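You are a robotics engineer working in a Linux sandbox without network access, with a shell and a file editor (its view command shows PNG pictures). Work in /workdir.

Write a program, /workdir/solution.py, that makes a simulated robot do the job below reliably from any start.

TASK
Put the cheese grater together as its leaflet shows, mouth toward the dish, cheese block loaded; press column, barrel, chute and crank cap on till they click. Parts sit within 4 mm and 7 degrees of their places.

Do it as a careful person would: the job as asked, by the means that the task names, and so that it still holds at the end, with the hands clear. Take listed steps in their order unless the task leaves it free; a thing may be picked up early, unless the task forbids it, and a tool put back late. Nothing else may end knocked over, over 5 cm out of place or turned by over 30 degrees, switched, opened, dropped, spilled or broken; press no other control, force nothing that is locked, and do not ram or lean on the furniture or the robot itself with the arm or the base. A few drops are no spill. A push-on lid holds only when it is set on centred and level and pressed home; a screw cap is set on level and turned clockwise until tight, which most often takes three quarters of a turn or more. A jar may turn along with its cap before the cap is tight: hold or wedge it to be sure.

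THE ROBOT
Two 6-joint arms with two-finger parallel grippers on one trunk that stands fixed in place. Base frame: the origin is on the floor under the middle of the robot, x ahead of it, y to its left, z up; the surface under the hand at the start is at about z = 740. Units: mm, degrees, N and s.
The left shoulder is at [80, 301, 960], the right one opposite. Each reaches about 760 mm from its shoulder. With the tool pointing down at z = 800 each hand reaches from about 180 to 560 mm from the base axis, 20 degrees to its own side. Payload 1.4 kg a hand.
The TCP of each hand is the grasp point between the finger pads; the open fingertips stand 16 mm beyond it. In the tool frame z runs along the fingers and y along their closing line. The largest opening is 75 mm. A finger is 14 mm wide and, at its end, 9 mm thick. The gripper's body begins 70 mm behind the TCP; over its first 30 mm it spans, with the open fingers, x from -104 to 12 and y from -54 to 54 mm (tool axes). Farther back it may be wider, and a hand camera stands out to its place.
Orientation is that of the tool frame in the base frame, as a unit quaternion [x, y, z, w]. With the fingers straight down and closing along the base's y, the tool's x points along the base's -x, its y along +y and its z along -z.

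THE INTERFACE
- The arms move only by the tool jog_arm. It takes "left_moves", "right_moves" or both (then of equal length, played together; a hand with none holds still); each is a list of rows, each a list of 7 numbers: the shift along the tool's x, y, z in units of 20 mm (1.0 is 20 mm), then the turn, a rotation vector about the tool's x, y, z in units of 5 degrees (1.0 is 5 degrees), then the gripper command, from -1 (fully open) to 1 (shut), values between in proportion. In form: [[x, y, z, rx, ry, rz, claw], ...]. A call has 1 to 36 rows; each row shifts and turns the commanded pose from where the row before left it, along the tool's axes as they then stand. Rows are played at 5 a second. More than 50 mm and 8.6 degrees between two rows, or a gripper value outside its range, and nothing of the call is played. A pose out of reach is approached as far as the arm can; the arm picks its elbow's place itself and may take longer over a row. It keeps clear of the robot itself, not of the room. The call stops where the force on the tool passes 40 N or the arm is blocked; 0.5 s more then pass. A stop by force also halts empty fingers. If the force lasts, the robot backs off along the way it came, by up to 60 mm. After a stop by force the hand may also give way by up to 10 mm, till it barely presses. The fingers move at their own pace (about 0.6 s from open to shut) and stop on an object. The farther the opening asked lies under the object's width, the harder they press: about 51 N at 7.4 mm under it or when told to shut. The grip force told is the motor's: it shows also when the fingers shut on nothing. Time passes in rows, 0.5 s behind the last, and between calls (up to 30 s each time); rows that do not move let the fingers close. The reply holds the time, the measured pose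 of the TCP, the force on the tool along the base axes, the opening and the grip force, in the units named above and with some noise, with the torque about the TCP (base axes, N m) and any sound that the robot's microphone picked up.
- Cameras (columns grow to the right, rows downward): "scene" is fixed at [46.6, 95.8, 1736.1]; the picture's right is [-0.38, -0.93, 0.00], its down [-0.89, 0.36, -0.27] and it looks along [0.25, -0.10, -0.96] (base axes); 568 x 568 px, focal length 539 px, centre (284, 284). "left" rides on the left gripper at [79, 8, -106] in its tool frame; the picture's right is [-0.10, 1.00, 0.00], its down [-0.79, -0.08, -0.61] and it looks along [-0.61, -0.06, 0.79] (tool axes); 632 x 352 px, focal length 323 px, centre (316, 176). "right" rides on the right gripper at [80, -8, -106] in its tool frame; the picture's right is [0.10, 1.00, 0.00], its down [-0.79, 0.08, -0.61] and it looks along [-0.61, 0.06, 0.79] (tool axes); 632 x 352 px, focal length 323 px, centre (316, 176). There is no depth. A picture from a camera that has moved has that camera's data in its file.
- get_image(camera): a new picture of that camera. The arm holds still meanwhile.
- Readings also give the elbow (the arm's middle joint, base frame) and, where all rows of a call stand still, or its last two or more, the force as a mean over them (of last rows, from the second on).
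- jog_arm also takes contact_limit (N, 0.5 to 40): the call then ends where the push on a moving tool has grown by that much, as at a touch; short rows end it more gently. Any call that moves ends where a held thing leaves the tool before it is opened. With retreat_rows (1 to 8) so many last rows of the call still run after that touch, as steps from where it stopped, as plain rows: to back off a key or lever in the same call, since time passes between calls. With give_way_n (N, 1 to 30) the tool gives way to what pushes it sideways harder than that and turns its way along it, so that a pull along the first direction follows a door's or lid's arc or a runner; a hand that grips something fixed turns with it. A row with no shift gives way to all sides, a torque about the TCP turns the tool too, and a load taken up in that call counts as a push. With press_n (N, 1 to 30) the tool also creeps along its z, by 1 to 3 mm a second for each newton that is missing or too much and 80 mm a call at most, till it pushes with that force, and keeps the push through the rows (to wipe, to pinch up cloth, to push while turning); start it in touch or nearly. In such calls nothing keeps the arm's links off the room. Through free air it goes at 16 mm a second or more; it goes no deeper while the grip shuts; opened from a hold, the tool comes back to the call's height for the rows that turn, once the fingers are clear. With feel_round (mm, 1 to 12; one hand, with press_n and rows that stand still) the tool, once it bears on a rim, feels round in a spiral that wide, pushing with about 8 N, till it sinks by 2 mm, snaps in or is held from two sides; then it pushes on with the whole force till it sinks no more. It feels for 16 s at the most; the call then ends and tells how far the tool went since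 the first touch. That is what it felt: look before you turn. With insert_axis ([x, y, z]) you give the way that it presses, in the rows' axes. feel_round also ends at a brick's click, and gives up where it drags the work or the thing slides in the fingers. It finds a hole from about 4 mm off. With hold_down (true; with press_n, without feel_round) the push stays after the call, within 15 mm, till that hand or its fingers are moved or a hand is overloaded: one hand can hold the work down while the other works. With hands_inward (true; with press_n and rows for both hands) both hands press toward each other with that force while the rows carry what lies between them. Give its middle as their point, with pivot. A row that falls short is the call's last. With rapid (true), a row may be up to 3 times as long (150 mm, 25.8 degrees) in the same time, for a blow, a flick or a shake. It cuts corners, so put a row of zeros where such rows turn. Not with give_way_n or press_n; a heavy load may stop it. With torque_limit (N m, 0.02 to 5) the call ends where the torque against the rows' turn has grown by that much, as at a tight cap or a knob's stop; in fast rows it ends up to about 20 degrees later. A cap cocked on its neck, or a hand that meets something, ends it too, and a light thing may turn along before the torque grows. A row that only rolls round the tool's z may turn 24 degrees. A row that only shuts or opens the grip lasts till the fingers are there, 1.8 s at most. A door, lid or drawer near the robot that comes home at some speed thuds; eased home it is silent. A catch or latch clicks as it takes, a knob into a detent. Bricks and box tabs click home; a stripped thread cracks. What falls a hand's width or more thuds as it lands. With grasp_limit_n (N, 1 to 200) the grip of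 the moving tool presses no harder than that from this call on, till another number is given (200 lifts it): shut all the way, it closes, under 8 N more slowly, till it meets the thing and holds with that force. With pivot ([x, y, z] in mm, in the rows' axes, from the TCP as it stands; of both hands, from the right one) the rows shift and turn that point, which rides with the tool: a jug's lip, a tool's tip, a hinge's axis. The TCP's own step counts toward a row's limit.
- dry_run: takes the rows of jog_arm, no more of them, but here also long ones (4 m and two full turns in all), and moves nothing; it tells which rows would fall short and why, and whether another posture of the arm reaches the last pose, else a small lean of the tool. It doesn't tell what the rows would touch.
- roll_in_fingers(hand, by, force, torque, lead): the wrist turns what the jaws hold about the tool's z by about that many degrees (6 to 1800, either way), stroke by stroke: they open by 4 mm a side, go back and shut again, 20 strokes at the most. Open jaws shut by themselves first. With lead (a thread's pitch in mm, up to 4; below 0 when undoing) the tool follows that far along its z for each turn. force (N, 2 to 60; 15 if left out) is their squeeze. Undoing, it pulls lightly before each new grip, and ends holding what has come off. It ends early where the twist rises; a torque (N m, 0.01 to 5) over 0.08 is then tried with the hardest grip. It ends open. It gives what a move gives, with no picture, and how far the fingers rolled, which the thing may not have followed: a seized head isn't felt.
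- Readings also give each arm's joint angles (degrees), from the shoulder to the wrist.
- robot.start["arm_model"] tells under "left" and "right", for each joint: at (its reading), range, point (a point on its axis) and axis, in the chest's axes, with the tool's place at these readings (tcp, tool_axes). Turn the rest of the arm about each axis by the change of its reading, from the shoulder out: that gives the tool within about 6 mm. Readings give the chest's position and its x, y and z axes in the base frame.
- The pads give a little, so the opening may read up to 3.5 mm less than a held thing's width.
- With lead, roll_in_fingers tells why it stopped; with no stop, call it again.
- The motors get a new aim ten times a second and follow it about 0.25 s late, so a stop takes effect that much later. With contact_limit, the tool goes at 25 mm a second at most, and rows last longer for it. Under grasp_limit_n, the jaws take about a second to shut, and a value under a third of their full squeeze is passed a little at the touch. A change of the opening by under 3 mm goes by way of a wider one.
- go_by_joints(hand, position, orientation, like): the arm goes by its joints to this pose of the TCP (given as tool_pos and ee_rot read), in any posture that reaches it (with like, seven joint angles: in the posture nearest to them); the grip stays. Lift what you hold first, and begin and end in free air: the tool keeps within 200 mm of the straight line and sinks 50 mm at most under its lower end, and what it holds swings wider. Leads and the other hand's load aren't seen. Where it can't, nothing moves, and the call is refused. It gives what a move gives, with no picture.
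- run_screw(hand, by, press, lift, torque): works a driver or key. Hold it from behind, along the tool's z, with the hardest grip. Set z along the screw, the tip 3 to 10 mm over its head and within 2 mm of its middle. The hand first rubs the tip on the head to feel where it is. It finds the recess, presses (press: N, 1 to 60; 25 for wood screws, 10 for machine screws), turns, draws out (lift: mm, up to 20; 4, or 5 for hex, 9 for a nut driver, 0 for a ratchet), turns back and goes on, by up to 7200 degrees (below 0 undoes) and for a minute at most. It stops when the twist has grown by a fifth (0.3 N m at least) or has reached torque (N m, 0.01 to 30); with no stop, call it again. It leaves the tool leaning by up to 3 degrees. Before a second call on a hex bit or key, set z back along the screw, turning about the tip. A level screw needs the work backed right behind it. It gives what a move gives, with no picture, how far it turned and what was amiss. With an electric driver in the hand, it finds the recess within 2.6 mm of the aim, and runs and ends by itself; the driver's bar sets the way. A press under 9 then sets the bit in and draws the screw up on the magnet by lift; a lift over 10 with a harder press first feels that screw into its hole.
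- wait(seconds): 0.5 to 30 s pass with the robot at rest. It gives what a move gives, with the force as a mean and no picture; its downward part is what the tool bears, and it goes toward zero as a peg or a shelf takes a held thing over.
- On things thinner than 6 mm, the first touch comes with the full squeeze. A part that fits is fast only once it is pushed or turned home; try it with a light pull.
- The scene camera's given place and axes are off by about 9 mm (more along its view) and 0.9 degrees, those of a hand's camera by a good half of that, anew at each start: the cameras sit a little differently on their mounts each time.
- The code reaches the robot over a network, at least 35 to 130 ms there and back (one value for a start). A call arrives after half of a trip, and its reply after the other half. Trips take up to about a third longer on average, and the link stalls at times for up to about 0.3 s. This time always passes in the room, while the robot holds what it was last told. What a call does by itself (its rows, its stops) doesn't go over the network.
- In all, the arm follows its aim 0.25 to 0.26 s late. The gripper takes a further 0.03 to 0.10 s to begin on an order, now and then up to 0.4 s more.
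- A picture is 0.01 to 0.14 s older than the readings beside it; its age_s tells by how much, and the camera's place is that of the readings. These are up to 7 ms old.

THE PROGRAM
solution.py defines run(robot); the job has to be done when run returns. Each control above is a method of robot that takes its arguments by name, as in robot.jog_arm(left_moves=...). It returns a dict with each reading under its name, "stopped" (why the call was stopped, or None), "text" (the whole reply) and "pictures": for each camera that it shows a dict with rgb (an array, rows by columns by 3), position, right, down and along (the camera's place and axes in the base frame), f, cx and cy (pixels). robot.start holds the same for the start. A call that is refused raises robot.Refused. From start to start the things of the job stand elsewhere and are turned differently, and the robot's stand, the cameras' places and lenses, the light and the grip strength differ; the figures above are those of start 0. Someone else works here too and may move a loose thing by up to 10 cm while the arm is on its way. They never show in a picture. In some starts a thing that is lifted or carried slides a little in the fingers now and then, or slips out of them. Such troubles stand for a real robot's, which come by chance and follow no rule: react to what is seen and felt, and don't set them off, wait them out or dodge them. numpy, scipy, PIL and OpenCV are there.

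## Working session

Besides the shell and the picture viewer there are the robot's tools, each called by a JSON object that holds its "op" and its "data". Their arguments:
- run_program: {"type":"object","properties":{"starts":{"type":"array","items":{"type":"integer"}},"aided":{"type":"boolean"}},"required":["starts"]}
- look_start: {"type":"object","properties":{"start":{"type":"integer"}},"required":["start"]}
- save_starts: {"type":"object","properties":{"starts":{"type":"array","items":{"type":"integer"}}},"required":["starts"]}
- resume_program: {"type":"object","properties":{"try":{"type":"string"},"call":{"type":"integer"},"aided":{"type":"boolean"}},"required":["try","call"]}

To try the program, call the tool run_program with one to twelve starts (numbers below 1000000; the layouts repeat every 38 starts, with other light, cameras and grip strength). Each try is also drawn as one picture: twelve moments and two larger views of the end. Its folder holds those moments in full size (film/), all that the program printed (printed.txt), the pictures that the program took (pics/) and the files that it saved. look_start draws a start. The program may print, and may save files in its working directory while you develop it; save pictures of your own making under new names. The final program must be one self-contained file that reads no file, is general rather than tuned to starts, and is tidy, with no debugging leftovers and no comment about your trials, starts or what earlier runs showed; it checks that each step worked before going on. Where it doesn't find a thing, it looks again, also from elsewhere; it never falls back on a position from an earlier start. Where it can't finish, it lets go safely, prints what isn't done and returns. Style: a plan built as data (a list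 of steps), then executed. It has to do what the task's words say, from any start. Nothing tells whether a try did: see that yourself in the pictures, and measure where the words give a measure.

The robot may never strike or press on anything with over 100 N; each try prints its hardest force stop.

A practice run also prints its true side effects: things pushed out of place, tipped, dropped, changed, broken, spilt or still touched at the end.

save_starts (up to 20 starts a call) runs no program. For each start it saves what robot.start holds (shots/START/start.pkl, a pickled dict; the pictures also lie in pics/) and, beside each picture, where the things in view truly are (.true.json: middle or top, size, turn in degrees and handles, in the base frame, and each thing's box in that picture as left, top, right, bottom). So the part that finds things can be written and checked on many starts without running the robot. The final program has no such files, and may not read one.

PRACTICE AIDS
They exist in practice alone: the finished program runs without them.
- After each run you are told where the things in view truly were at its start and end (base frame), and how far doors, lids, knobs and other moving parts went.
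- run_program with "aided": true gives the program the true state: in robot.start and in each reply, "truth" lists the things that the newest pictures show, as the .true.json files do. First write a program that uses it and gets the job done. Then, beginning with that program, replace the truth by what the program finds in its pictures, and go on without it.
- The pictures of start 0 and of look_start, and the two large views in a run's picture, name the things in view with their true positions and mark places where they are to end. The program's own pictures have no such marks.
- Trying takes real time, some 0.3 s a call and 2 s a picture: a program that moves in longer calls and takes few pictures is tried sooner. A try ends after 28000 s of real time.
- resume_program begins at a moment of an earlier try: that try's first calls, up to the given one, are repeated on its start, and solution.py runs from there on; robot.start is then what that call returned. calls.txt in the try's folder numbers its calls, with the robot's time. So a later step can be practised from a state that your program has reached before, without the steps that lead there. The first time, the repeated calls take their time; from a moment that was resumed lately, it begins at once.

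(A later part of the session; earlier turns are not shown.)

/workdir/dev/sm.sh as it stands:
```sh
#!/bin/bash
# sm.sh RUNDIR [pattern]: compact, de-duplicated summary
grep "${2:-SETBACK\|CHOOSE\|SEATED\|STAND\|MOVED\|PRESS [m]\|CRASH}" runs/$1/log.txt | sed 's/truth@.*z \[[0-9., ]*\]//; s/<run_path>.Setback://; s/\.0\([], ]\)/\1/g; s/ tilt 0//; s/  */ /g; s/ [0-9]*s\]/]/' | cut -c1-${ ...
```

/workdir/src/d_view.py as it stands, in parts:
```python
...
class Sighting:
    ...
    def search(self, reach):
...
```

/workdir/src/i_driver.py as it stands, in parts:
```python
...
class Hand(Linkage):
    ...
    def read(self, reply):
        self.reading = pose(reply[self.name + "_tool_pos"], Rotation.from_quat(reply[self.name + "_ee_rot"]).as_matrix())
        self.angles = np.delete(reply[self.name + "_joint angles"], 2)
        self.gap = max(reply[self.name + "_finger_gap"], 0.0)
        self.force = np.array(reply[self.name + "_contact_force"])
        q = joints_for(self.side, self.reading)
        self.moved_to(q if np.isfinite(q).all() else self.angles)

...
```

```bash
cd /workdir; cat > /tmp/slips.py <<'E'
import glob,re
for d in sorted(glob.glob('runs/0[23][0-9]_start*')):
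    if d[5:8] in('032',): continue
    try: L=open(d+'/log.txt').read().splitlines()
    except: continue
    grip=None;part=None
    for i,l in enumerate(L):
        if 'CHOOSE' in l: part=l.split()[3]
        if 'grasp_limit' in l: grip=(int(re.match(r'\[(\d+) (\d+)s',l)[1]),int(re.match(r'\[(\d+) (\d+)s',l)[2]),re.search(r'at (\[[^\]]*\])',l)[1])
        if 'SETBACK' in l and re.search('left the tool|slid in|slipped|not seen in the f',l) and grip:
            m=re.match(r'\[(\d+) (\d+)s',l)
            j=[k for k in L[:i] if ' jog ' in k][-1]
            print(d[5:],part,'calls',int(m[1])-grip[0],'s',int(m[2])-grip[1],l.split('SETBACK')[1].split('::')[0].replace(' < ','<')[:60],re.search('left the tool|slid in|slipped|not seen in the f',l)[0],re.sub(' +',' ',grip[2]),'->',re.sub(' +',' ',re.search(r'at (\[[^\]]*\])',j)[1]))
E
python /tmp/slips.py; ls runs | cut -c1-3 | uniq -c | tail -14 | tr '\n' ' '
```

```text
020_start1 column calls 9 s 12  inspect<fit<attempt  not seen in the f [354.4 373.4 777.3] -> [398.5 84. 840.6]
020_start2 column calls 9 s 9  inspect<fit<attempt  not seen in the f [539.5 -29.3 777.2] -> [326.3 30.2 839.6]
020_start2 column calls 9 s 11  inspect<fit<attempt  not seen in the f [445. 144.7 777.8] -> [325.6 27. 845.5]
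020_start2 column calls 9 s 11  inspect<fit<attempt  not seen in the f [439.8 138.9 777.1] -> [323.5 27. 841.1]
020_start2 column calls 9 s 10  inspect<fit<attempt  not seen in the f [435.5 141.5 777.7] -> [324.7 26.2 842.5]
020_start5 column calls 6 s 4  inspect<pick<fetch<fit<attempt  not seen in the f [251.2 9.3 776.7] -> [251.5 9.2 821.7]
020_start5 column calls 6 s 4  inspect<pick<fetch<fit<attempt  not seen in the f [426.8 62.5 777.4] -> [426. 63.8 823.7]
020_start5 column calls 6 s 5  inspect<pick<fetch<fit<attempt  not seen in the f [426. 58.5 778.1] -> [425.6 58.9 824.2]
020_start5 column calls 9 s 10  inspect<fit<attempt  not seen in the f [424.7 62.5 777.9] -> [318.7 221. 840.7]
020_start5 column calls 9 s 11  inspect<fit<attempt  not seen in the f [421.2 72.8 777.9] -> [324.5 222.6 844. ]
021_start43 crank calls 79 s 99  jog<set_gap<seize<pick<fetch<fit  left the tool [438.3 94.1 773.8] -> [291.4 211.1 901.5]
021_start43 crank calls 5 s 11  jog<follow<travel<go<hover<fit  left the tool [440.7 183.7 759. ] -> [289.9 287.8 871.6]
021_start43 crank calls 37 s 49  sees_held<put_away<recover<attempt  slipped [440.7 183.7 759. ] -> [ 260.7 -297.5 1071.2]
022_start76 dish calls 9 s 10  inspect<hover<fit<attempt  not seen in the f [414.4 189.9 769.9] -> [299.1 133.3 818. ]
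022_start76 column calls 5 s 9  sees_held<inspect<hover<fit<attempt  slipped [250.3 233.5 776.4] -> [249.9 -9.4 840.3]
022_start76 barrel calls 5 s 9  sees_held<inspect<hover<fit<attempt  slipped [516.9 292.1 795.5] -> [254.2 -6.3 904.8]
022_start76 drum calls 5 s 10  sees_held<set_down<fetch<fetch2<fit<attempt  slipped [520.2 57.9 791.7] -> [425.8 91.3 826. ]
022_start76 crank calls 5 s 6  sees_held<set_down<fetch<fetch2<fit<attempt  slipped [427. -16.4 758. ] -> [405.2 37.6 805.6]
022_start76 cap calls 11 s 25  sees_held<set_down<fetch<fetch2<fit<attempt  slipped [399.9 349.3 757.2] -> [409.9 53.1 805.7]
023_start81 drum calls 2 s 2  jog<nudge<step_to<creep<pick<fetch  left the tool [436.9 90.8 774.2] -> [436.1 96.7 807.3]
023_start99 barrel calls 2 s 3  sees_held<inspect<pick<fetch<fit<attempt  slipped [569.8 122.2 792.4] -> [568.3 123. 839.4]
028_start78 cap calls 5 s 9  sees_held<inspect<hover<fit<attempt  slipped [563.8 -93.4 758.5] -> [326.3 -69.2 864.8]
033_start160 barrel calls 8 s 5  inspect<pick<fetch<fit<attempt  slid in [411.1 294.8 790.5] -> [410.9 294.6 836.3]
033_start160 barrel calls 11 s 9  jog<follow<travel<go<set_down<put_away  left the tool [411.1 294.8 790.5] -> [420. 271.7 844.1]
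033_start160 barrel calls 2 s 4  jog<nudge<step_to<creep<pick<shift_part  left the tool [461.9 284.2 795.9] -> [461.8 284.1 843. ]
033_start168 drum calls 6 s 5  inspect<pick<fetch<fit<attempt  slid in [425.5 -80.1 790.8] -> [425.8 -81. 836.3]
033_start168 crank calls 14 s 11  inspect<pick<fetch<fit<attempt  not seen in the f [408.3 -7. 758.3] -> [408.2 -6.8 803.5]
033_start171 drum calls 6 s 4  inspect<pick<shift_part<set_aside<give_grater_room  slid in [631.6 193.1 790.9] -> [629.1 193.6 833.2]
034_start212 drum calls 2 s 4  jog<nudge<step_to<creep<pick<fetch  left the tool [442.3 205.7 765.4] -> [443.1 206.4 811.7]
034_start212 drum calls 2 s 3  jog<nudge<step_to<creep<pick<fetch  left the tool [477.2 154.9 773. ] -> [478. 154.7 819.6]
035_start242 cheese calls 20 s 27  inspect<engage<fit<attempt  slid in [400.4 -8.8 777.9] -> [374.6 182.8 982.1]
035_start243 drum calls 6 s 5  inspect<pick<fetch<fit<attempt  slid in [410.7 30.3 772.6] -> [409. 29.9 814.8]
035_start243 drum calls 14 s 16  jog<nudge<step_to<creep<line_up<attempt  left the tool [410.7 30.3 772.6] -> [414.7 53.7 805.9]
      1 022       5 023       1 024       1 025       1 026       1 027       1 028       2 029       1 030       1 031       2 032      12 033      12 034      12 035 
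```

```bash
cd /workdir; W=140 dev/sm.sh 035_start249 'SETBACK\|PRESS [a-z]* cap\|backing\|MOVED' | head -40;  W=140 dev/sm.sh 035_start259 'SETBACK\|CHOOSE drum\|MOVED\|square' | head -40; W=140 dev/sm.sh 035_start260 'SETBACK\|heard\|PRESS [a-z]* \(crank\|cap\|drum\)' | head -30; W=140 dev/sm.sh 035_start254 'SETBACK\|heard\|PRESS [fe]' | head -30
```

```text
[582] backing [-inf 30.6]
[605] MOVED drum 586 [389, 73, 860] -168 -> 605 [386, 82, 860] -168 tilt 90
[679] backing [29.9]
[754] backing [30.6]
[775] PRESS lined cap left 12.1 [ 0.2 0.4 12.1 -0. -0.1 0.1] F [ 1.5 0.1 -3.3] clicks 2 0
[779] PRESS touched cap left 11.2 [-0. -0.1 8.5 -0. 0.1 0.2] F [-4.1 8. 2.9] clicks 2 0
[800] PRESS missed cap left 10.8 [ 1.3 -2.5 7.8 -0.1 -0. 0.2] F [-1.1 3.6 -3.1] clicks 2 0
[808] PRESS lined cap left 12.3 [-0.4 0.2 11.7 0.1 0.4 0.1] F [1.1 1.8 2.4] clicks 2 0
[813] PRESS touched cap left 12 [ 0.2 -0.8 9.3 -0.2 0.2 0.4] F [-4.5 5.6 1.9] clicks 2 0
[849] PRESS missed cap left 12.2 [ 3.9 -1.8 9.8 -0.3 -0.1 0.4] F [-2.9 1.1 3.1] clicks 2 0
[859] PRESS lined cap left 12.6 [ 0.4 0.3 12.1 -0.1 -0.1 -0.1] F [-0.8 2. 0.9] clicks 2 0
[864] PRESS touched cap left 12.3 [ 0. -0.8 8. -0.1 -0.1 -0.1] F [-4.5 8.2 3.5] clicks 2 0
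[919] PRESS missed cap left 12.2 [2.2 3.7 7.6 0.1 0.4 0.8] F [-2.9 5.4 -0.1] clicks 2 0
[922] SETBACK engage < fit < attempt :: the cap did not go in
[1005] backing [29.2]
[1130] backing [30.1]
[1153] PRESS lined cap left 11.8 [-0.7 -0.2 11.8 -0. 0.2 0.2] F [ 1.1 0.2 -2.9] clicks 2 0
[1163] PRESS touched cap left 4.5 [-0.2 -0.7 4. -0.1 0.4 0.3] F [-4.3 4.9 3.2] clicks 2 0
[1165] PRESS engaged cap left 3.7 [-0.1 -0. 1.7 -0.2 0. 0.4] F [-8. 9.7 5.8] clicks 3 0
[1165] PRESS finished cap left 3.7 [-0.1 -0. 1.7 -0.2 0. 0.4] F [-8. 9.7 5.8] clicks 3 0
[1167] PRESS relaxed cap left 3.6 [-0. 0.4 1.7 -0.3 0.1 0.2] F [0.9 4.1 1.2] clicks 3 0
[290] square -37 0.17919249554032976
[293] square -37 0.4560169417720583
[296] square -37 0.7685465720300374
[296] CHOOSE drum [577.3 336.5 739.9] yaw -118 take 37 end 35 direct -inf stops 1156 score 17
[296] CHOOSE drum [577.3 336.5 739.9] yaw -118 take 37 end 35 direct -inf stops 309 score 24
[296] CHOOSE drum [577.3 336.5 739.9] yaw -118 take 37 end 35 direct -inf stops 540 score 22
[296] CHOOSE drum [577.3 336.5 739.9] yaw -118 take 37 end 35 direct -inf stops 386 score 23
[337] square -1 0.15635769240282654
[340] square -1 0.4709018273410219
[343] square -1 0.8383012212190366
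[343] CHOOSE drum [577.3 336.6 739.9] yaw -119 take 37 end 35 direct -inf stops 617 score 23
[388] square -15 0.16022494072210308
[391] square -9 0.41958019893575693
[394] square -9 0.6294029224516664
[394] CHOOSE drum [519.5 -33.2 767. ] yaw -20 tilt 92 take 34 end 35 direct -inf stops 232 score 26
[447] square -5 0.13967831575747075
[450] square -11 0.2843436264538878
[453] square -9 0.41411752776002875
[453] CHOOSE drum [562.4 157.5 766.8] yaw 161 tilt 92 take 29 end 35 direct -inf stops 1926 score -inf
[453] CHOOSE drum [562.4 157.5 766.8] yaw 161 tilt 92 take 29 end 35 direct -inf stops 463 score 17
[497] square 5 0.12425207071340016
[500] square 3 0.3126922573633666
[503] square 3 0.44588472869840534
[503] CHOOSE drum [562.1 158.1 766.9] yaw 156 tilt 91 take 18 end 35 direct -inf stops 78 score 17
[503] CHOOSE drum [562.1 158.1 766.9] yaw 156 tilt 91 take 18 end 35 direct -inf stops 78 score 18
[553] square -9 0.13499959107210613
[556] square -9 0.29467716548818296
[559] square -9 0.42887248588191057
[559] CHOOSE drum [552.3 114.9 765.5] yaw 160 tilt 91 take 24 end 35 direct -inf stops 78 score 21
[559] CHOOSE drum [552.3 114.9 765.5] yaw 160 tilt 91 take 24 end 35 direct -inf stops 78 score 22
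[599] SETBACK fetch < fit < attempt :: the drum could not be taken the right way
[603] square -7 0.15485794876391928
[606] square -3 0.31424003911874
[609] square -3 0.47913150004454563
[609] CHOOSE drum [547.3 112.8 766.8] yaw 140 tilt 92 take 31 end 35 direct 30 stops 1 score 30
[701] MOVED drum 680 [401, 56, 860] -6 -> 701 [400, 45, 860] -4 tilt 90
[705] square -1 0.17357254279589546
[708] square -7 0.2316160061303149
[711] square -7 0.4008161154784409
[861] MOVED pusher 832 [392, -52, 773] -59 -> 861 [393, -59, 771] -64
[186] text: heard: snap
[426] PRESS lined drum left 62.6 [ 0.5 -0.6 -62.6 -0.4 0.1 -0.5] F [ 3.2 0.1 -0.3] clicks 2 0
[433] PRESS touched drum left 52.6 [ -0.5 1.1 -52.6 0.1 0.3 0.7] F [ 3. 0.7 -1.5] clicks 2 0
[448] PRESS engaged drum left 8.5 [-0. 0.7 -8.5 0.1 -0.2 0. ] F [-3.2 0.2 0. ] clicks 2 0
[448] PRESS finished drum left 8.5 [-0. 0.7 -8.5 0.1 -0.2 0. ] F [-3.2 0.2 0. ] clicks 2 0
[453] PRESS relaxed drum left 7.4 [ 0.7 -0.9 -7.4 0.2 -0.2 0.2] F [ 1. 0.4 -1. ] clicks 2 0
[581] PRESS lined crank left 21.7 [ 0.6 0.1 21.6 -0.1 0.2 0.2] F [-0.6 0.7 -1.8] clicks 2 0
[586] PRESS touched crank left 13.3 [-0.3 -0.6 13.3 -0. -0.1 -0.1] F [-1.9 -1.3 -1.2] clicks 2 0
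[595] PRESS engaged crank left -1 [ 0.2 -0.9 -1. -0.1 -0.1 -0.8] F [-3.6 -3. 0.2] clicks 2 0
[600] PRESS finished crank left 0.2 [ 0.4 0.3 0.3 0.3 -0.3 0.1] F [-3.3 -2. -0.4] clicks 2 0
[602] PRESS relaxed crank left 0.2 [ 0.9 0.5 0.2 0.3 -0.1 -0.1] F [-0.7 0.8 0. ] clicks 2 0
[699] PRESS lined cap left 11.9 [ 0.8 -0.1 11.9 -0.1 -0.1 -0.3] F [ 1.8 0.8 -3.4] clicks 2 0
[704] PRESS touched cap left 4.3 [ 0.2 0.2 4.3 -0. 0. -0.2] F [-0.7 -2.2 3.2] clicks 2 0
[711] PRESS engaged cap left 0.4 [-0.4 -0.1 -0.5 -0.2 0.1 -0.1] F [-1.1 -6.6 -0.6] clicks 2 0
[715] PRESS finished cap left -0.9 [ 0.4 -0.8 -2.8 -0.2 -0.1 -0. ] F [ 0.5 -12. 4.5] clicks 3 0
[718] PRESS relaxed cap left -0.4 [-0.9 -0.6 -1.5 0.1 0.2 0.2] F [ 2.1 -1.5 -1.6] clicks 3 0
[775] text: heard: pop
[793] SETBACK check_joints < engage < fit < attempt :: a joint of the grater has popped open
[86] PRESS engaged dish left 0.5 [-0.4 -1.6 -0.9 -0.1 -0.1 0. ] F [-4.6 5.5 11.6] clicks 0 0
[86] PRESS finished dish left 0.5 [-0.4 -1.6 -0.9 -0.1 -0.1 0. ] F [-4.6 5.5 11.6] clicks 0 0
[143] text: heard: snap
[143] PRESS engaged column left -0.1 [-0.7 -0.4 -0.2 -0.1 0. -0.4] F [3.6 2. 3.5] clicks 1 0
[153] PRESS finished column left -1.3 [-2.2 1.5 -4.3 0.5 0.3 -0.3] F [ 1.5 2.5 22.9] clicks 1 0
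[214] PRESS engaged barrel left 6.2 [-0.7 -1.1 5.1 0.3 -0.2 0.2] F [-1. -2.5 9.7] clicks 1 0
[231] PRESS finished barrel left 0.3 [ 0.6 -1.4 -2.9 -0.4 0.1 0.1] F [-1.8 -6.2 24.3] clicks 2 0
[458] PRESS engaged drum left 7.7 [ 0.4 -0.7 -7.7 0.1 -0.1 0.1] F [-3.7 2.9 -0.8] clicks 2 0
[458] PRESS finished drum left 7.7 [ 0.4 -0.7 -7.7 0.1 -0.1 0.1] F [-3.7 2.9 -0.8] clicks 2 0
[600] PRESS engaged crank left -0 [ 0.3 0.1 -0.2 0.1 0.1 -0.2] F [ 2.4 -3.8 0.9] clicks 2 0
[608] PRESS finished crank left 0.8 [ 0.3 0.3 0.5 -0.4 0.6 0. ] F [-0.6 -0.5 -1.4] clicks 2 0
[732] PRESS engaged cap left 1.9 [-0.9 -1.2 1.6 0.4 0.5 -0.5] F [-5.2 -3.4 0.1] clicks 2 0
[738] PRESS finished cap left 0.1 [-0.2 -2. -0.6 0. -0.5 -0.8] F [-0.5 -7.6 -2.7] clicks 3 0
[798] text: heard: pop
[803] PRESS engaged chute left -0.5 [-1.9 -1. -0.5 0.3 0.2 1.2] F [0.7 1.1 1.3] clicks 4 1
[819] PRESS finished chute left -4.3 [-4.9 2. -7.7 0.4 0.4 0.8] F [-0.7 -1.1 25.2] clicks 4 1
[870] PRESS finished cap left 2.4 [ 1.3 0.2 -0.6 0.5 0.5 -2. ] F [ -4.9 -22.6 8.8] clicks 5 1
[927] PRESS engaged cheese left 31.3 [-0.2 -0.3 31.3 0. 0.3 -0.3] F [-1.7 1.6 0.2] clicks 5 1
[927] PRESS finished cheese left 31.3 [-0.2 -0.3 31.3 0. 0.3 -0.3] F [-1.7 1.6 0.2] clicks 5 1
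[980] PRESS engaged pusher left -0.7 [ 2.1 -0.4 -1.1 0.2 -0.1 -0.2] F [-2.3 -4.8 4.6] clicks 5 1
[981] PRESS finished pusher left 0.1 [ 1.8 -1.8 -0.8 -0.3 -0.3 -0.1] F [-0.2 2.4 8.6] clicks 5 1
```

```bash
cd /workdir; wc -l src/*; cat src/m_fitting.py src/z_main.py
```

```text
   132 src/a_geometry.py
   168 src/b_shape.py
    93 src/c_parts.py
   273 src/d_view.py
   196 src/e_belief.py
   112 src/f_scene.py
   142 src/g_space.py
    96 src/h_grasps.py
   273 src/i_driver.py
   155 src/j_cell.py
   159 src/k_planner.py
   239 src/l_skills.py
   319 src/m_fitting.py
   111 src/z_main.py
  2468 total
# ---------------------------------------------------------------- putting the parts together

class Joining:
    """A held part on its way to its seat."""

    def __init__(self, seat, at, hand, base, clicks):
        self.seat, self.at, self.hand, self.part, self.base, self.clicks = seat, at, hand, hand.held, base, clicks
        self.aside, self.twist, self.backing = np.zeros(3), 0.0, None

    def track(self):
        there, tip = self.base.world() @ self.at, np.array(self.seat.tip, float)
        end = pose(self.aside) @ there @ pose(tip) @ spin(Z, self.twist) @ pose(-tip) @ inv(self.part.local)
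        return Track(self.hand, end, self.seat.way * there[:3, 2], apply(self.part.local, tip), self.backing)


class Fitter(Handler):
    def __init__(self, robot):
        super().__init__(robot)
        self.seated, self.snapped, self.pops_before = set(), [], {}

    def listen(self, reply):
        pops = self.pops
        super().listen(reply)
        for part in self.snapped * (self.pops > pops):
            if isinstance(part.bearer, Part):
                self.belief.forget(part.slot, spread(1, 1, 1.5, 2.5, 2.5, 1), 1.0)

    def costs_at(self, seat):
        """A seat's costs for the grasps of both hands. An arm should not cross the grater to get at its mouth,
        and for a push on the drum the other hand must be able to hold against it."""
        def handicap(hand):
            if seat.part == "drum":
                return 9 * (apply(inv(self.parts["barrel"].world()), shoulder(hand.side))[0] > 0)
            return 99 * (seat.base == "drum" and self.backing_scores(self.other(hand), self.space()).max() < 0)

        return np.hstack([seat.costs(self.grasps[seat.part].poses) + handicap(hand) for hand in self.hands])

    def fetch(self, seat):
        """Gets the part into a hand, held so that it can go on its seat."""
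        part, base = self.parts[seat.part], self.parts[seat.base]
        for _ in range(6):
            if not self.parts_found():
                self.find_parts()
            if seat.part == "drum":
                self.read_square()
            goals = base.world() @ seat.variants() @ shift(z=-seat.way * seat.left)
            away = -seat.way * goals[0, :3, 2] * (seat.depth - seat.left + 25)
            lift = away if part.bearer else LIFT
            wish = part, lift, goals, away, self.costs_at(seat)
            move = self.choose(*wish)
            if move.score < 22 and self.make_room(wish, move.score):
                continue
            if move.score < -30:
                raise Setback(f"no grasp takes the {part.name} to its place")
            self.pick(part, move, lift)
            if move.stop is None:
                return move
            self.set_down(move.hand, move.stop)
        raise Setback(f"the {part.name} could not be taken the right way")

    def hover(self, joining):
        """Holds the part before its seat and looks at the two with both cameras."""
        hand, foot = joining.hand, self.parts["foot"]
        grater, planned = [part for part in self.scene.known() if part is foot or isinstance(part.bearer, Part)], foot.world()
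        track, sightings = joining.track(), sum(part.sightings for part in grater)
        self.go(hand, track.at(joining.seat.depth + 25))
        self.inspect(hand)
        self.look_across(hand, apply(track.at(joining.seat.depth + 10), track.point))
        if max(apart(planned, foot.world())) > 10 or sum(part.sightings for part in grater) == sightings:
            foot.sightings = 0
            raise Setback("the grater is not where it was")
        if joining.seat.base == "drum":
            joining.backing = self.back_drum([self.other(hand)])
            joining.clicks = self.clicks
        else:
            self.park(self.other(hand))

    def check_joints(self, joining):
        if any(self.may_be_undone(part) for part in self.snapped if part is not joining.part):
            raise Setback("a joint of the grater has popped open")

    def engage(self, joining):
        """Lines the part up with its seat and takes it in as far as a light push does."""
        hand, seat = joining.hand, joining.seat
        for reach in (2.6, 3.4, 4.2):
            self.check_joints(joining)
            self.creep(hand, joining.track().at(seat.depth + 9), 9)
            self.inspect(hand)
            track = joining.track()
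            self.line_up(track, seat.depth + 2, 0.6, 3.6)
            LOG("press", self, joining, "lined")  # dev
            self.slide(track, seat.depth - 6, 4, 1.5)
            LOG("press", self, joining, "touched")  # dev
            if self.feel_round(track, seat.depth - 4.5, reach, 2.5 * (seat.period > 30)):
                joining.aside = -joining.track().aside()
                self.slide(track, seat.left, 4, 3 if seat.left else 2)
                LOG("press", self, joining, "engaged")  # dev
                if not track.backing or track.left() < 4.2 or self.clicks > joining.clicks:
                    return track
            LOG("press", self, joining, "missed")  # dev
            self.relax(hand)
        raise Setback(f"the {seat.part} did not go in")

    def lower(self, joining, track):
        """Lets the part come to rest."""
        if not joining.seat.left:
            self.slide(track, -3, 4, 1.5)
        return track

    def all_clicked(self, part):
        return self.clicks - self.pops >= len({*self.snapped, part})

    def drive(self, joining, track):
        """Presses harder and harder till this part has clicked, and any that had come undone below it; then presses it firmly upright."""
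        for _ in range(5):
            if not self.all_clicked(joining.part) or track.left() > 2.5:
                self.slide(track, -4, joining.seat.push, 1.2)
        barrel = joining.base
        if barrel.name == "barrel" and (lean := lean_of(barrel.local)) > 1.2:
            barrel.local = pose(barrel.local[:3, 3]) @ spin(Z, yaw_of(barrel.local))
            self.belief.forget(barrel.slot, spread(0.5, 0.5, 1, lean / 2, lean / 2, 0.5), 1.0)
            track = joining.track()
        self.slide(track, -4, 18, 1.2)
        return track

    def stands_straight(self, seat):
        return lean_of(self.parts[seat.base].local) < 2

    def twist_on(self, joining, track):
        """Tries the crank at other turns till it takes the square, and then turns it to hang down."""
        clear = max(track.short() + 2, 10.5)
        for twist in (7, -7, 14, -14, 22, -22, 32, -32, 42, None):
            if track.left() < 4:
                break
            if twist is None:
                raise Setback("the crank did not take the square")
            self.relax(joining.hand)
            self.check_joints(joining)
            joining.twist = twist
            track = joining.track()
            self.line_up(track, clear, 0.8, 3)
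            self.slide(track, 0, 4, 1.5)
            LOG("press", self, joining, f"twist {twist}")  # dev
        self.slide(track, -1.5, 4, 1.5)
        self.relax(joining.hand)
        joining.base.roll(joining.twist)
        down = -joining.base.world()[2, :2]
        joining.twist = np.clip(np.degrees(np.arctan2(down[1], down[0])), -25, 25)
        upright = joining.track()
        if leeway(joining.hand.joints_at(np.array([upright.end, upright.end @ shift(z=-HOVER)]))).min() > 2:
            self.creep(joining.hand, upright.at(track.short()), 3, track.point)
            joining.base.roll(joining.twist)
        joining.twist = 0
        return joining.track()

    def pinch(self, joining, track):
        """Presses the cap on with both hands at once, each kept on the drum's axis, so that the grater bears none of it."""
        backing = track.backing = joining.backing or self.back_drum([self.other(joining.hand)])
        heard = self.clicks + self.pops
        for side in (track, backing):
            side.yield_sideways()
        for push in np.arange(2, joining.seat.push, 1.5):
            if self.clicks + self.pops > heard or self.clicks > joining.clicks and self.all_clicked(joining.part):
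                break
            for side in (track, backing):
                side.push, side.bias = push, np.clip(side.bias + 0.5 * side.aside(), -5, 5)
            self.nudge({track.hand: track.turns(track.short() - 0.5), backing.hand: backing.turns(-BENDING * push)})
            LOG("slide", self, track)  # dev
            LOG("slide", self, backing)  # dev
        return track

    def has_snapped(self, joining, track):
        """Whether the part has clicked on. After a pop the click may have been that other joint's; then a light pull tries the cap."""
        if self.clicks == joining.clicks or self.all_clicked(joining.part):
            return self.all_clicked(joining.part)
        return not self.pulls_free(track) if track.backing else track.short() < 3.5

    def may_be_undone(self, part):
        """Whether a joint has popped since the part was last pressed, and pressing it could make that good."""
        uppermost = [snapped for snapped in self.snapped if snapped.name != "cap"][-1:]
        short_of_clicks = self.clicks - self.pops < len(self.snapped)
        return short_of_clicks and self.pops > self.pops_before[part] and (part.name == "cap" or part in uppermost)

    def fitted(self, seat):
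        part = self.parts[seat.part]
        if part not in self.seated or not isinstance(part.bearer, Part):
            return False
        return part in self.snapped and not self.may_be_undone(part) if seat.push else part.misses < 2 or self.held_fast(part)

    def held_fast(self, part):
        return self.parts["cap" if part.name in ("drum", "crank") else part.name] in self.snapped

    def fit(self, seat):
        """Puts a part on its seat; one that is there already is first pressed again, or looked at again."""
        part, base = self.parts[seat.part], self.parts[seat.base]
        if part.bearer is base and (part.sightings < 2 or not seat.push):
            self.confirm(seat)
        if part.bearer is base and seat.push and (part in self.snapped or seat.offset(part.local)[0] < 6):
            return self.press_again(seat)
        if part.bearer is base and seat.part == "drum" and not self.fitted(seat):
            self.push_drum_home()
            return self.confirm(seat)
        if self.fitted(seat) or not self.parts_found():
            return
        if seat.part == "crank":
            self.read_square()
        move = self.fetch(seat)
        joining = Joining(seat, seat.variants()[move.goal], move.hand, base, self.clicks)
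        self.hover(joining)
        self.complete(joining, self.engage(joining))

    def press_again(self, seat):
        part = self.parts[seat.part]
        move = self.choose(part, 0 * Z, part.world()[None], 0 * Z, self.costs_at(seat)[0])
        if move.score == -np.inf:
            raise Setback(f"no grasp presses the {part.name} home")
        at = min(seat.variants(), key=lambda at: apart(at, part.local)[1])
        self.seize(part, move)
        joining = Joining(seat, at, move.hand, self.parts[seat.base], self.clicks)
        move.hand.haven = joining.track().at(seat.depth + 25)
        self.complete(joining, joining.track())

    def complete(self, joining, track):
        """Takes an engaged part home, leaves it there and looks how it sits."""
        seat, part = joining.seat, joining.part
        self.pops_before[part] = self.pops
        try:
            track = getattr(self, seat.finish)(joining, track)
        except Setback:
            if track.left() > 3.5 and self.clicks == joining.clicks and part not in self.snapped:
                raise
        LOG("press", self, joining, "finished")  # dev
        self.relax(*self.hands)
        LOG("press", self, joining, "relaxed")  # dev
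        if seat.push and part not in self.snapped:
            if self.has_snapped(joining, track):
                self.snapped.append(part)
            elif seat.part == "cap":
                raise Setback("the cap did not click")
        self.leave(joining, track.short() * (seat.part != "cheese"))
        self.confirm(seat)
        LOG("seated", self, part, joining.at)  # dev

    def leave(self, joining, short):
        """Lets go of a part on its seat and takes the hands away; the drum is first pushed the rest of the way."""
        seat = joining.seat
        joining.part.put(joining.base, joining.at @ shift(z=-seat.way * short), spread(1, 1, 2, 1.5, 1.5, 3))
        self.release(joining.hand)
        self.withdraw(joining.hand)
        self.withdraw(self.other(joining.hand))
        if seat.part == "drum":
            self.look(joining.hand)
            self.push_drum_home()
        self.loosen()

    def confirm(self, seat):
        """Looks, if need be from several sides, how the part sits; if it is not seen there, looks whether it fell."""
        part = self.parts[seat.part]
        hand = min(self.hands, key=lambda hand: apart(hand.world(), part.world())[0])
        seen = part.name in self.look(hand)
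        for side in spokes(3):
            if seen and seat.holds(part.local):
                break
            self.belief.forget(part.slot, spread(1.5, 1.5, 2, 2, 2, 2) * (1 if seen or seat.push else 4), 1.0)
            self.park(self.other(hand))
            there = part.world()
            seen |= part.name in self.look_at(hand, apply(there, part.shape.middle), 210, side=0.6 * side + Z - seat.way * there[:3, 2])
        if not seen and (part not in self.snapped or self.may_be_undone(part)):
            felt = part.bearer, part.local
            part.lose(toppled=True)
            self.sweep(part.known, 10)
            if not part.known():
                part.put(*felt, spread(1, 1, 2, 1.5, 1.5, 3))
            elif part in self.snapped:
                self.snapped.remove(part)
        part.misses = 0
        self.seated.discard(part)
        if part.bearer and (seat.holds(part.local) or self.held_fast(part)):
            self.seated.add(part)

    def loosen(self):
        """Allows for what a push may have done to the parts that are together."""
        for part in self.scene.known():
            if part.name == "foot":
                self.belief.forget(part.slot, spread(0.7, 0.7, 0, 0, 0, 0.4), 1.0)
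            elif isinstance(part.bearer, Part):
                self.belief.forget(part.slot, spread(0.5, 0.5, 0.5, 0.5, 0.5, 0.5), 1.0)

    def flange(self):
        return pose(self.parts["drum"].world()[:3, 3], (self.parts["barrel"].world() @ spin(Y, 90))[:3, :3])

    def backing_scores(self, hand, space):
        return self.grasps["flange"].rate(hand, space, self.flange()[None], -20 * self.flange()[:3, 2])[0]

    def push_drum_home(self):
        self.withdraw(self.back_drum(self.hands).hand)

    def back_drum(self, hands):
        """Sets two fingertips against the drum's flange, pushes it home and keeps a light push on it."""
        drum, grasps, axis = self.parts["drum"], self.grasps["flange"], self.flange()[:3, 2]
        spaces = [self.space(hand=hand) for hand in hands]
        if self.other(hands[0]).held:
            spaces[0].balls = np.vstack([spaces[0].balls, carried(pose(-40 * axis), spaces[0].balls)])
        scores = np.array([self.backing_scores(hand, space) for hand, space in zip(hands, spaces)])
        LOG("backing", self, scores.max(1))  # dev
        if scores.max() == -np.inf:
            raise Setback("no hand gets behind the drum")
        side, k = np.unravel_index(scores.argmax(), scores.shape)
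        hand = hands[side]
        self.set_gap(hand, 47)
        self.go(hand, pose(-20 * axis) @ self.flange() @ grasps.poses[k])
        self.look(hand)
        track = Track(hand, self.flange() @ grasps.poses[k], axis, 16 * Z)
        self.line_up(track, 0, 0.9, 7)
        self.slide(track, drum.local[0, 3] + DRUM_HOME - 3.5, 3, 1.3)
        track.end = track.at(track.left())
        drum.local[0, 3] = -DRUM_HOME
        self.belief.forget(drum.slot, spread(0.5, 0.5, 2, 0.5, 0.5, 0), 1.0)
        return track
# ---------------------------------------------------------------- the job

@dataclass
class Seat:
    """Where a part goes on its base, and how."""
    part: str
    base: str
    at: np.ndarray
    period: float
    depth: float
    finish: str
    push: float = 0
    way: int = -1
    left: float = 0
    tip: tuple = (0, 0, 0)
    play: tuple = (0,)

    def variants(self):
        return self.at @ spin(Z, grid(np.arange(0, 360, self.period), self.play).sum(1))

    def offset(self, local):
        """How far a part's tip is from its place on the base, and how much the part leans."""
        off = inv(self.at) @ local
        return norm(apply(off, np.array(self.tip)) - self.tip), lean_of(off)

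    def holds(self, local):
        return np.all(np.less(self.offset(local), (3.8, 6)))

    def costs(self, grasps):
        """For each variant and grasp: for being turned, for a seat out of the camera's sight, and for pushing askew."""
        ahead = apply(inv(grasps), self.tip + 15 * self.way * Z) - (80, 0, -106)
        blind = np.clip(np.degrees(np.arctan2(ahead[:, 0], ahead[:, 2])) + 14, 0, 20) * (self.way < 0)
        askew = lean_of(self.way * grasps)
        return 0.6 * np.abs(grid(np.arange(0, 360, self.period), self.play)[:, 1:]) + 0.5 * blind + 0.002 * self.push * askew


BENDING, DRUM_HOME = 0.15, 41.4
SQUEEZE = {"cheese": 15, "dish": 20}
SEATS = [
    Seat("dish", "foot", shift(-35.5, 0, 13.1), 30, 7, "lower"),
    Seat("column", "foot", shift(45, 0, 17.6), 90, 19, "drive", 28),
    Seat("barrel", "foot", shift(41, 0, 71.6), 360, 15, "drive", 28),
    Seat("drum", "barrel", shift(-41.4, 0, 48) @ spin(Y, 90), 90, 60, "lower", 0, 1, 9, (0, 0, 68), (0, 5, -5, 12, -12, 25, -25)),
    Seat("crank", "drum", shift(25.2, 0, 76.3), 360, 20, "twist_on", tip=(-25.2, 0, 0)),
    Seat("cap", "drum", shift(z=86), 30, 10, "pinch", 24),
    Seat("chute", "barrel", shift(4, 0, 79.2), 180, 7, "drive", 28),
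    Seat("cheese", "chute", shift(z=-7.5), 180, 50.5, "lower", left=32),
    Seat("pusher", "chute", shift(z=28.5), 180, 14.5, "lower"),
]


@dataclass(eq=False)
class Step:
    """One step of the plan: what it is for, what does it, and what tells that it is done.

    It may fail `tries` times; after that the job goes on without it if it only `helps`."""
    aim: str
    do: callable
    done: callable
    details: tuple = ()
    tries: int = 6
    helps: bool = False


PLAN = [
    Step("find the parts", Fitter.find_parts, Fitter.parts_found, tries=4),
    Step("stand up the parts that have toppled", Fitter.stand_up, Fitter.all_upright, helps=True),
    Step("stand the foot where both hands can work", Fitter.move_foot, Fitter.foot_stands_well, helps=True),
    Step("move the parts over which the grater would grow", Fitter.give_grater_room, Fitter.grater_has_room, tries=3, helps=True),
    *[Step(f"put the {seat.part} in its place", Fitter.fit, Fitter.fitted, (seat,)) for seat in SEATS],
    Step("press the grater upright", Fitter.press_again, Fitter.stands_straight, (SEATS[6],), tries=2, helps=True),
    Step("take the hands away", Fitter.stand_clear, Fitter.hands_clear),
]


def attempt(action, *details):
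    """Tells whether an action ran to its end, and prints why if it did not."""
    try:
        action(*details)
        return True
    except Exception as setback:
        print(f"setback: {setback}")
        LOG("SETBACK", None, traceback.format_exc(limit=-6))  # dev
        return False


def run(robot):
    execute(Fitter(robot))


def execute(fitter):
    """Always does the first step that is not done, so that what comes undone is done again."""
    tried = dict.fromkeys(PLAN, 0.0)

    def due(step):
        return not (step.helps and tried[step] >= step.tries or step.done(fitter, *step.details))

    while (step := next(filter(due, PLAN), None)) and tried[step] < step.tries:
        fitter.restlessness = min(4 * int(tried[step]), 10)
        CHECKPOINT(fitter, step.aim)  # dev
        if attempt(step.do, fitter, *step.details):
            tried[step] += 0.5 if due(step) else 0.15
        else:
            tried[step] += 1
            any(attempt(fitter.recover) for _ in range(4))
    if step:
        attempt(fitter.stand_clear)
        left = [later for later in PLAN if later.details and not later.helps and not later.done(fitter, *later.details)]
        print("not done:", "; ".join(later.aim for later in left or [step]))
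    else:
        print("the grater is put together")
```

```bash
cd /workdir; cat src/i_driver.py
```

```text
# ---------------------------------------------------------------- moving the arms

class Hand(Linkage):
    """One arm. Each joint trails its aim by `lag` degrees: by its friction, and by what it pushes.

    `haven` is a pose in free air to which the hand can go straight back."""

    FRICTION = np.array([0.08, 0.16, 0.15, 0.6, 0.55, 0.5])
    STIFFNESS = np.array([6, 6, 6, 0.45, 0.45, 0.45])

    def __init__(self, belief, name, start):
        super().__init__(belief, SIDES[name])
        self.name, self.claw, self.lag = name, -1.0, np.zeros(6)
        self.held, self.move, self.grip = None, None, 0.0
        self.read(start)
        self.haven = self.world()
        picture = start["pictures"][name]
        given = pose(picture["position"], Rotation.from_matrix(np.c_[picture["right"], picture["down"], picture["along"]]).as_matrix())
        self.camera = Body(belief)
        self.camera.put(self, inv(self.reading) @ given, spread(3, 3, 7, 0.3, 0.3, 0.3))

    def read(self, reply):
        self.reading = pose(reply[self.name + "_tool_pos"], Rotation.from_quat(reply[self.name + "_ee_rot"]).as_matrix())
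        self.angles = np.delete(reply[self.name + "_joint angles"], 2)
        self.gap = max(reply[self.name + "_finger_gap"], 0.0)
        self.force = np.array(reply[self.name + "_contact_force"])
        q = joints_for(self.side, self.reading)
        self.moved_to(q if np.isfinite(q).all() else self.angles)

    def notice_loss(self):
        """Gives up what it held if the fingers have shut on nothing; tells whether they have."""
        lost = self.held is not None and self.gap < 2
        if lost:
            self.held.lose(toppled=True)
            self.held = None
        return lost

    def load_balls(self):
        """The balls of the fingers and of what they hold."""
        load = [carried(self.held.local, self.held.shape.balls)] if self.held else []
        return np.vstack([finger_balls(self.gap), *load])

    def balls(self):
        return arm_balls(self.frames, self.load_balls())

    def idle_lag(self, turns=0.0):
        return np.clip(self.lag + turns, -self.FRICTION, self.FRICTION)

    def hang_free(self, travelled):
        """Takes it that the tool touches nothing. The aims scatter from move to move, so a short one tells only a share."""
        self.lag += min(0.3 + travelled / 22, 1) * (self.idle_lag() - self.lag)

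    def turns_for(self, target, point, force=np.zeros(3)):
        """How the aims must change for a point of the tool to reach its place in a true pose, and to push there.

        A wrist joint is not turned back for a trifle: the big joints make up for it."""
        here = apply(self.world(), point)
        levers = np.array([np.cross(T[:3, :3] @ axis, here - T[:3, 3]) for T, axis in zip(self.frames, joint_axes(self.side))]).T
        turns = self.joints_at(target) - self.joints_at(self.world())
        if not np.isfinite(turns).all():
            raise Setback(f"the {self.name} hand does not reach there")
        turns[3:] *= ((turns * self.lag > 0) | (np.abs(turns) > 0.5))[3:]
        miss = apply(target, point) - apply(self.frames_at(self.q + turns)[-1], point)
        turns[:3] += np.linalg.lstsq(np.radians(levers[:, :3]), miss, rcond=0.06)[0]
        turns += force @ levers / 1000 / self.STIFFNESS
        return np.where(np.abs(turns) > 0.02, turns + self.FRICTION * np.sign(turns), self.idle_lag()) - self.lag


@dataclass
class Track:
    """A hand's straight way to a true pose of its TCP. `point` of the tool is kept on it, and pushes with `push`.

    `backing` is the track of another hand that holds against the push; the aim lies `bias` beside the track."""
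    hand: Hand
    end: np.ndarray
    way: np.ndarray
    point: np.ndarray
    backing: "Track" = None
    push: float = 0.0
    idle: float = 2.5
    bias: np.ndarray = (0, 0, 0)

    def at(self, short):
        return pose(-short * self.way) @ self.end

    def miss(self):
        return apply(self.end, self.point) - apply(self.hand.world(), self.point)

    def short(self):
        return self.miss() @ self.way

    def aside(self):
        return self.miss() - self.short() * self.way

    def yield_sideways(self):
        """Moves the track over to where the point is."""
        self.end = pose(-self.aside()) @ self.end

    def resistance(self):
        return max(-self.hand.force @ self.way - self.idle, 0)

    def yielded(self):
        return max(self.backing.left(), 0) if self.backing else 0

    def gap(self):
        """How far there is to go, with what the backing has yielded."""
        return self.short() + self.yielded()

    def left(self):
        """How far there truly is to go, allowing also for the arm's bending."""
        return self.gap() + BENDING * self.resistance()

    def turns(self, short):
        return self.hand.turns_for(pose(self.bias) @ self.at(short), self.point, self.push * self.way)


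class Driver:
    """Plays paths on the robot and keeps the readings up to date."""

    ROW = np.array([20.0, 20, 20, 5, 5, 5])

    def __init__(self, robot, belief):
        self.robot, self.clicks, self.pops = robot, 0, 0
        self.hands = [Hand(belief, name, robot.start) for name in SIDES]

    def other(self, hand):
        return self.hands[hand is self.hands[0]]

    def listen(self, reply):
        """Counts the joints that have snapped shut, and those that have popped open."""
        heard = " ".join(line for line in reply["text"].splitlines() if line.startswith("heard"))
        self.clicks, self.pops = self.clicks + heard.count("snap"), self.pops + heard.count("pop")

    def jog(self, paths, still=1, **options):
        """Takes the aims of each hand's joints through a list of changes, and then stands still for some rows."""
        rows, angles = {}, {hand: hand.angles for hand in paths}
        for hand, path in paths.items():
            poses = linkage(hand.side, hand.q + hand.lag + np.vstack([np.zeros(6), *path]))[-1]
            steps = [to_step(step) for step in inv(poses[:-1]) @ poses[1:]] + [np.zeros(6)] * still
            rows[hand.name + "_moves"] = [[*map(float, step / self.ROW), hand.claw] for step in steps]
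        for first in range(0, len(steps), 36):
            try:
                reply = self.robot.jog_arm(**{name: moves[first:first + 36] for name, moves in rows.items()}, **options)
            except self.robot.Refused as refusal:
                raise Setback(f"a move was refused: {refusal}") from refusal
            for hand in self.hands:
                hand.read(reply)
            self.listen(reply)
            LOG("jog", self, rows, options, reply)  # dev
            if reply["stopped"]:
                for hand in paths:
                    hand.lag = np.zeros(6)
                if any(len(path) or hand.held for hand, path in paths.items()):
                    raise Setback(f"a move was stopped: {reply['stopped']}")
        for hand, path in paths.items():
            hand.lag = hand.lag + (path[-1] if len(path) else 0) - (hand.angles - angles[hand])

    def nudge(self, turns):
        """Changes the aims of each hand's joints in a straight line."""
        count = max(int(np.abs(turn * (1.5, 1.5, 1.3, 0.8, 0.7, 0.5)).max() / 2.5) for turn in turns.values()) + 1
        self.jog({hand: np.outer(np.arange(1, count + 1) / count, turn) for hand, turn in turns.items()})

    def set_gap(self, hand, gap, **options):
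        claw = float(np.clip(1 - 2 * gap / OPEN, -1, 1))
        if claw != hand.claw:
            hand.claw = claw
            self.jog({hand: []}, still=3, **options)

    def follow(self, hand, route):
        """Goes through joint angles in free air, easing in and out."""
        line = np.vstack([joint_line(a, b, 0.3) for a, b in zip(route, route[1:])])
        readings = linkage(hand.side, line)[-1]
        distances, angles = apart(readings[:-1], readings[1:])
        along = np.r_[0, np.cumsum(np.maximum(distances / (26 if hand.held else 36), angles / 6.5))]
        rows, at = [line[0]], 0.0
        while at < along[-1]:
            at += min(1, 0.35 + 0.5 * at, 0.2 + 0.4 * (along[-1] - at))
            rows.append(line[min(np.searchsorted(along, at), len(along) - 1)])
        hand.lag = hand.idle_lag()
        try:
            self.jog({hand: np.array(rows[1:] or rows) - line[0]})
        finally:
            hand.haven = hand.world()
        for turns in np.diff(rows, axis=0):
            hand.lag = hand.idle_lag(turns)

    def step_to(self, hand, target, point=np.zeros(3)):
        """One short move through free air to a true pose of the TCP."""
        way = target[:3, 3] - hand.world()[:3, 3]
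        self.nudge({hand: hand.turns_for(target, point)})
        LOG("step", self, hand, target, point)  # dev
        if norm(hand.force) > 13 and hand.force @ unit(way) < -8 and (target - hand.world())[:3, 3] @ unit(way) > 1.5:
            self.relax(hand)
            raise Setback(f"the {hand.name} hand met something")
        hand.hang_free(norm(way))

    def creep(self, hand, target, pace, point=np.zeros(3)):
        """Goes straight to a true pose in short moves, each of which makes up for the last one's error."""
        start = hand.world()
        step = to_step(inv(start) @ target)
        count = int(max(norm(step[:3]) / pace, norm(step[3:]) / 6)) + 1
        for k in range(1, count + 1):
            self.step_to(hand, start @ from_step(step * k / count), point)

    def line_up(self, track, short, within, pace):
        """Comes to a place on a track, with the track's point this near to the line."""
        self.creep(track.hand, track.at(short), pace, track.point)
        track.idle += min(track.resistance(), 6)
        for tries in range(8):
            misses = norm(track.aside()), 0.5 * abs(track.short() - short), 0.5 * apart(track.hand.world(), track.end)[1]
            if max(misses) < within * (1 + 0.1 * tries):
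                break
            self.step_to(track.hand, track.at(short), track.point)

    def slide(self, track, short, newtons, pace):
        """Goes on along a track till it is this short of the end, a joint is heard, or this force gets it no farther."""
        heard, stalls = self.clicks + self.pops, 0
        for _ in range(80):
            before = track.gap()
            if track.left() < short + 0.3 or self.clicks + self.pops > heard or stalls > 1 or track.resistance() > newtons + 2:
                break
            step = np.clip(track.left() - short, 0.8, pace)
            self.nudge({track.hand: track.turns(track.short() - step)})
            LOG("slide", self, track)  # dev
            if before - track.gap() > 0.45 * step:
                track.push, stalls = max(track.push - 1, 0), 0
            else:
                stalls += track.push >= newtons - 2
                track.push = min(1.15 * track.push + 1.5, newtons - 2)

    def feel_round(self, track, short, reach, twist):
        """Slides in a spiral over a rim, twisting to and fro, till the track goes on to this depth; tells whether it did."""
        hand, centre, yielded = track.hand, apply(track.end, track.point), track.yielded()
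        end, rim, first, drag = track.end, track.gap(), unit(np.cross(track.way, (0.6, 0.5, 0.6))), 1.0
        for k in range(int(np.pi * reach ** 2)):
            if track.left() < short:
                break
            radius, reached = np.sqrt((k + 1) / np.pi), min(track.gap(), rim)
            aside = radius * turning(360 * radius * track.way) @ first
            track.end = pose(centre + aside) @ spin(track.way, twist * np.sin(1.1 * k)) @ pose(-centre) @ end
            wanted = track.aside()
            self.nudge({hand: hand.turns_for(track.at(reached - yielded - 0.7), track.point, 1.5 * track.way + drag * unit(wanted))})
            drag = np.clip(drag + 1.5 * track.aside() @ wanted / (wanted @ wanted + 0.2) - 0.2, 0, 3.5)
            LOG("feel", self, track, aside, drag)  # dev
            if reached - track.gap() > 0.9:
                track.yield_sideways()
                self.slide(track, short - 1.5, 4, 1.5)
        track.yield_sideways()
        return track.left() < short

    def pulls_free(self, track):
        """Whether a light pull takes a hand well back along its track."""
        back = Track(track.hand, track.at(track.short() + 12), -track.way, track.point)
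        self.slide(back, 0, 4, 2)
        LOG("pull", self, round(back.short(), 1))  # dev
        free = back.short() < 3
        self.relax(track.hand)
        return free

    def relax(self, *hands):
        """Takes the push off."""
        for share in (0.5, 0.7, 1, 1, 1):
            if all(np.all(np.abs(hand.lag) < hand.FRICTION + 0.08) for hand in hands):
                break
            self.nudge({hand: -share * hand.lag for hand in hands})

    def picture(self, hand):
        self.jog({hand: []})
        reply = self.robot.get_image(camera=hand.name)
        self.listen(reply)
        if "heard" in reply["text"]: LOG("heard in picture", self, reply["text"][-100:])  # dev
        picture = reply["pictures"][hand.name]
        return View(picture["rgb"], picture["f"], (picture["cx"] - 0.5, picture["cy"] - 0.5))
```

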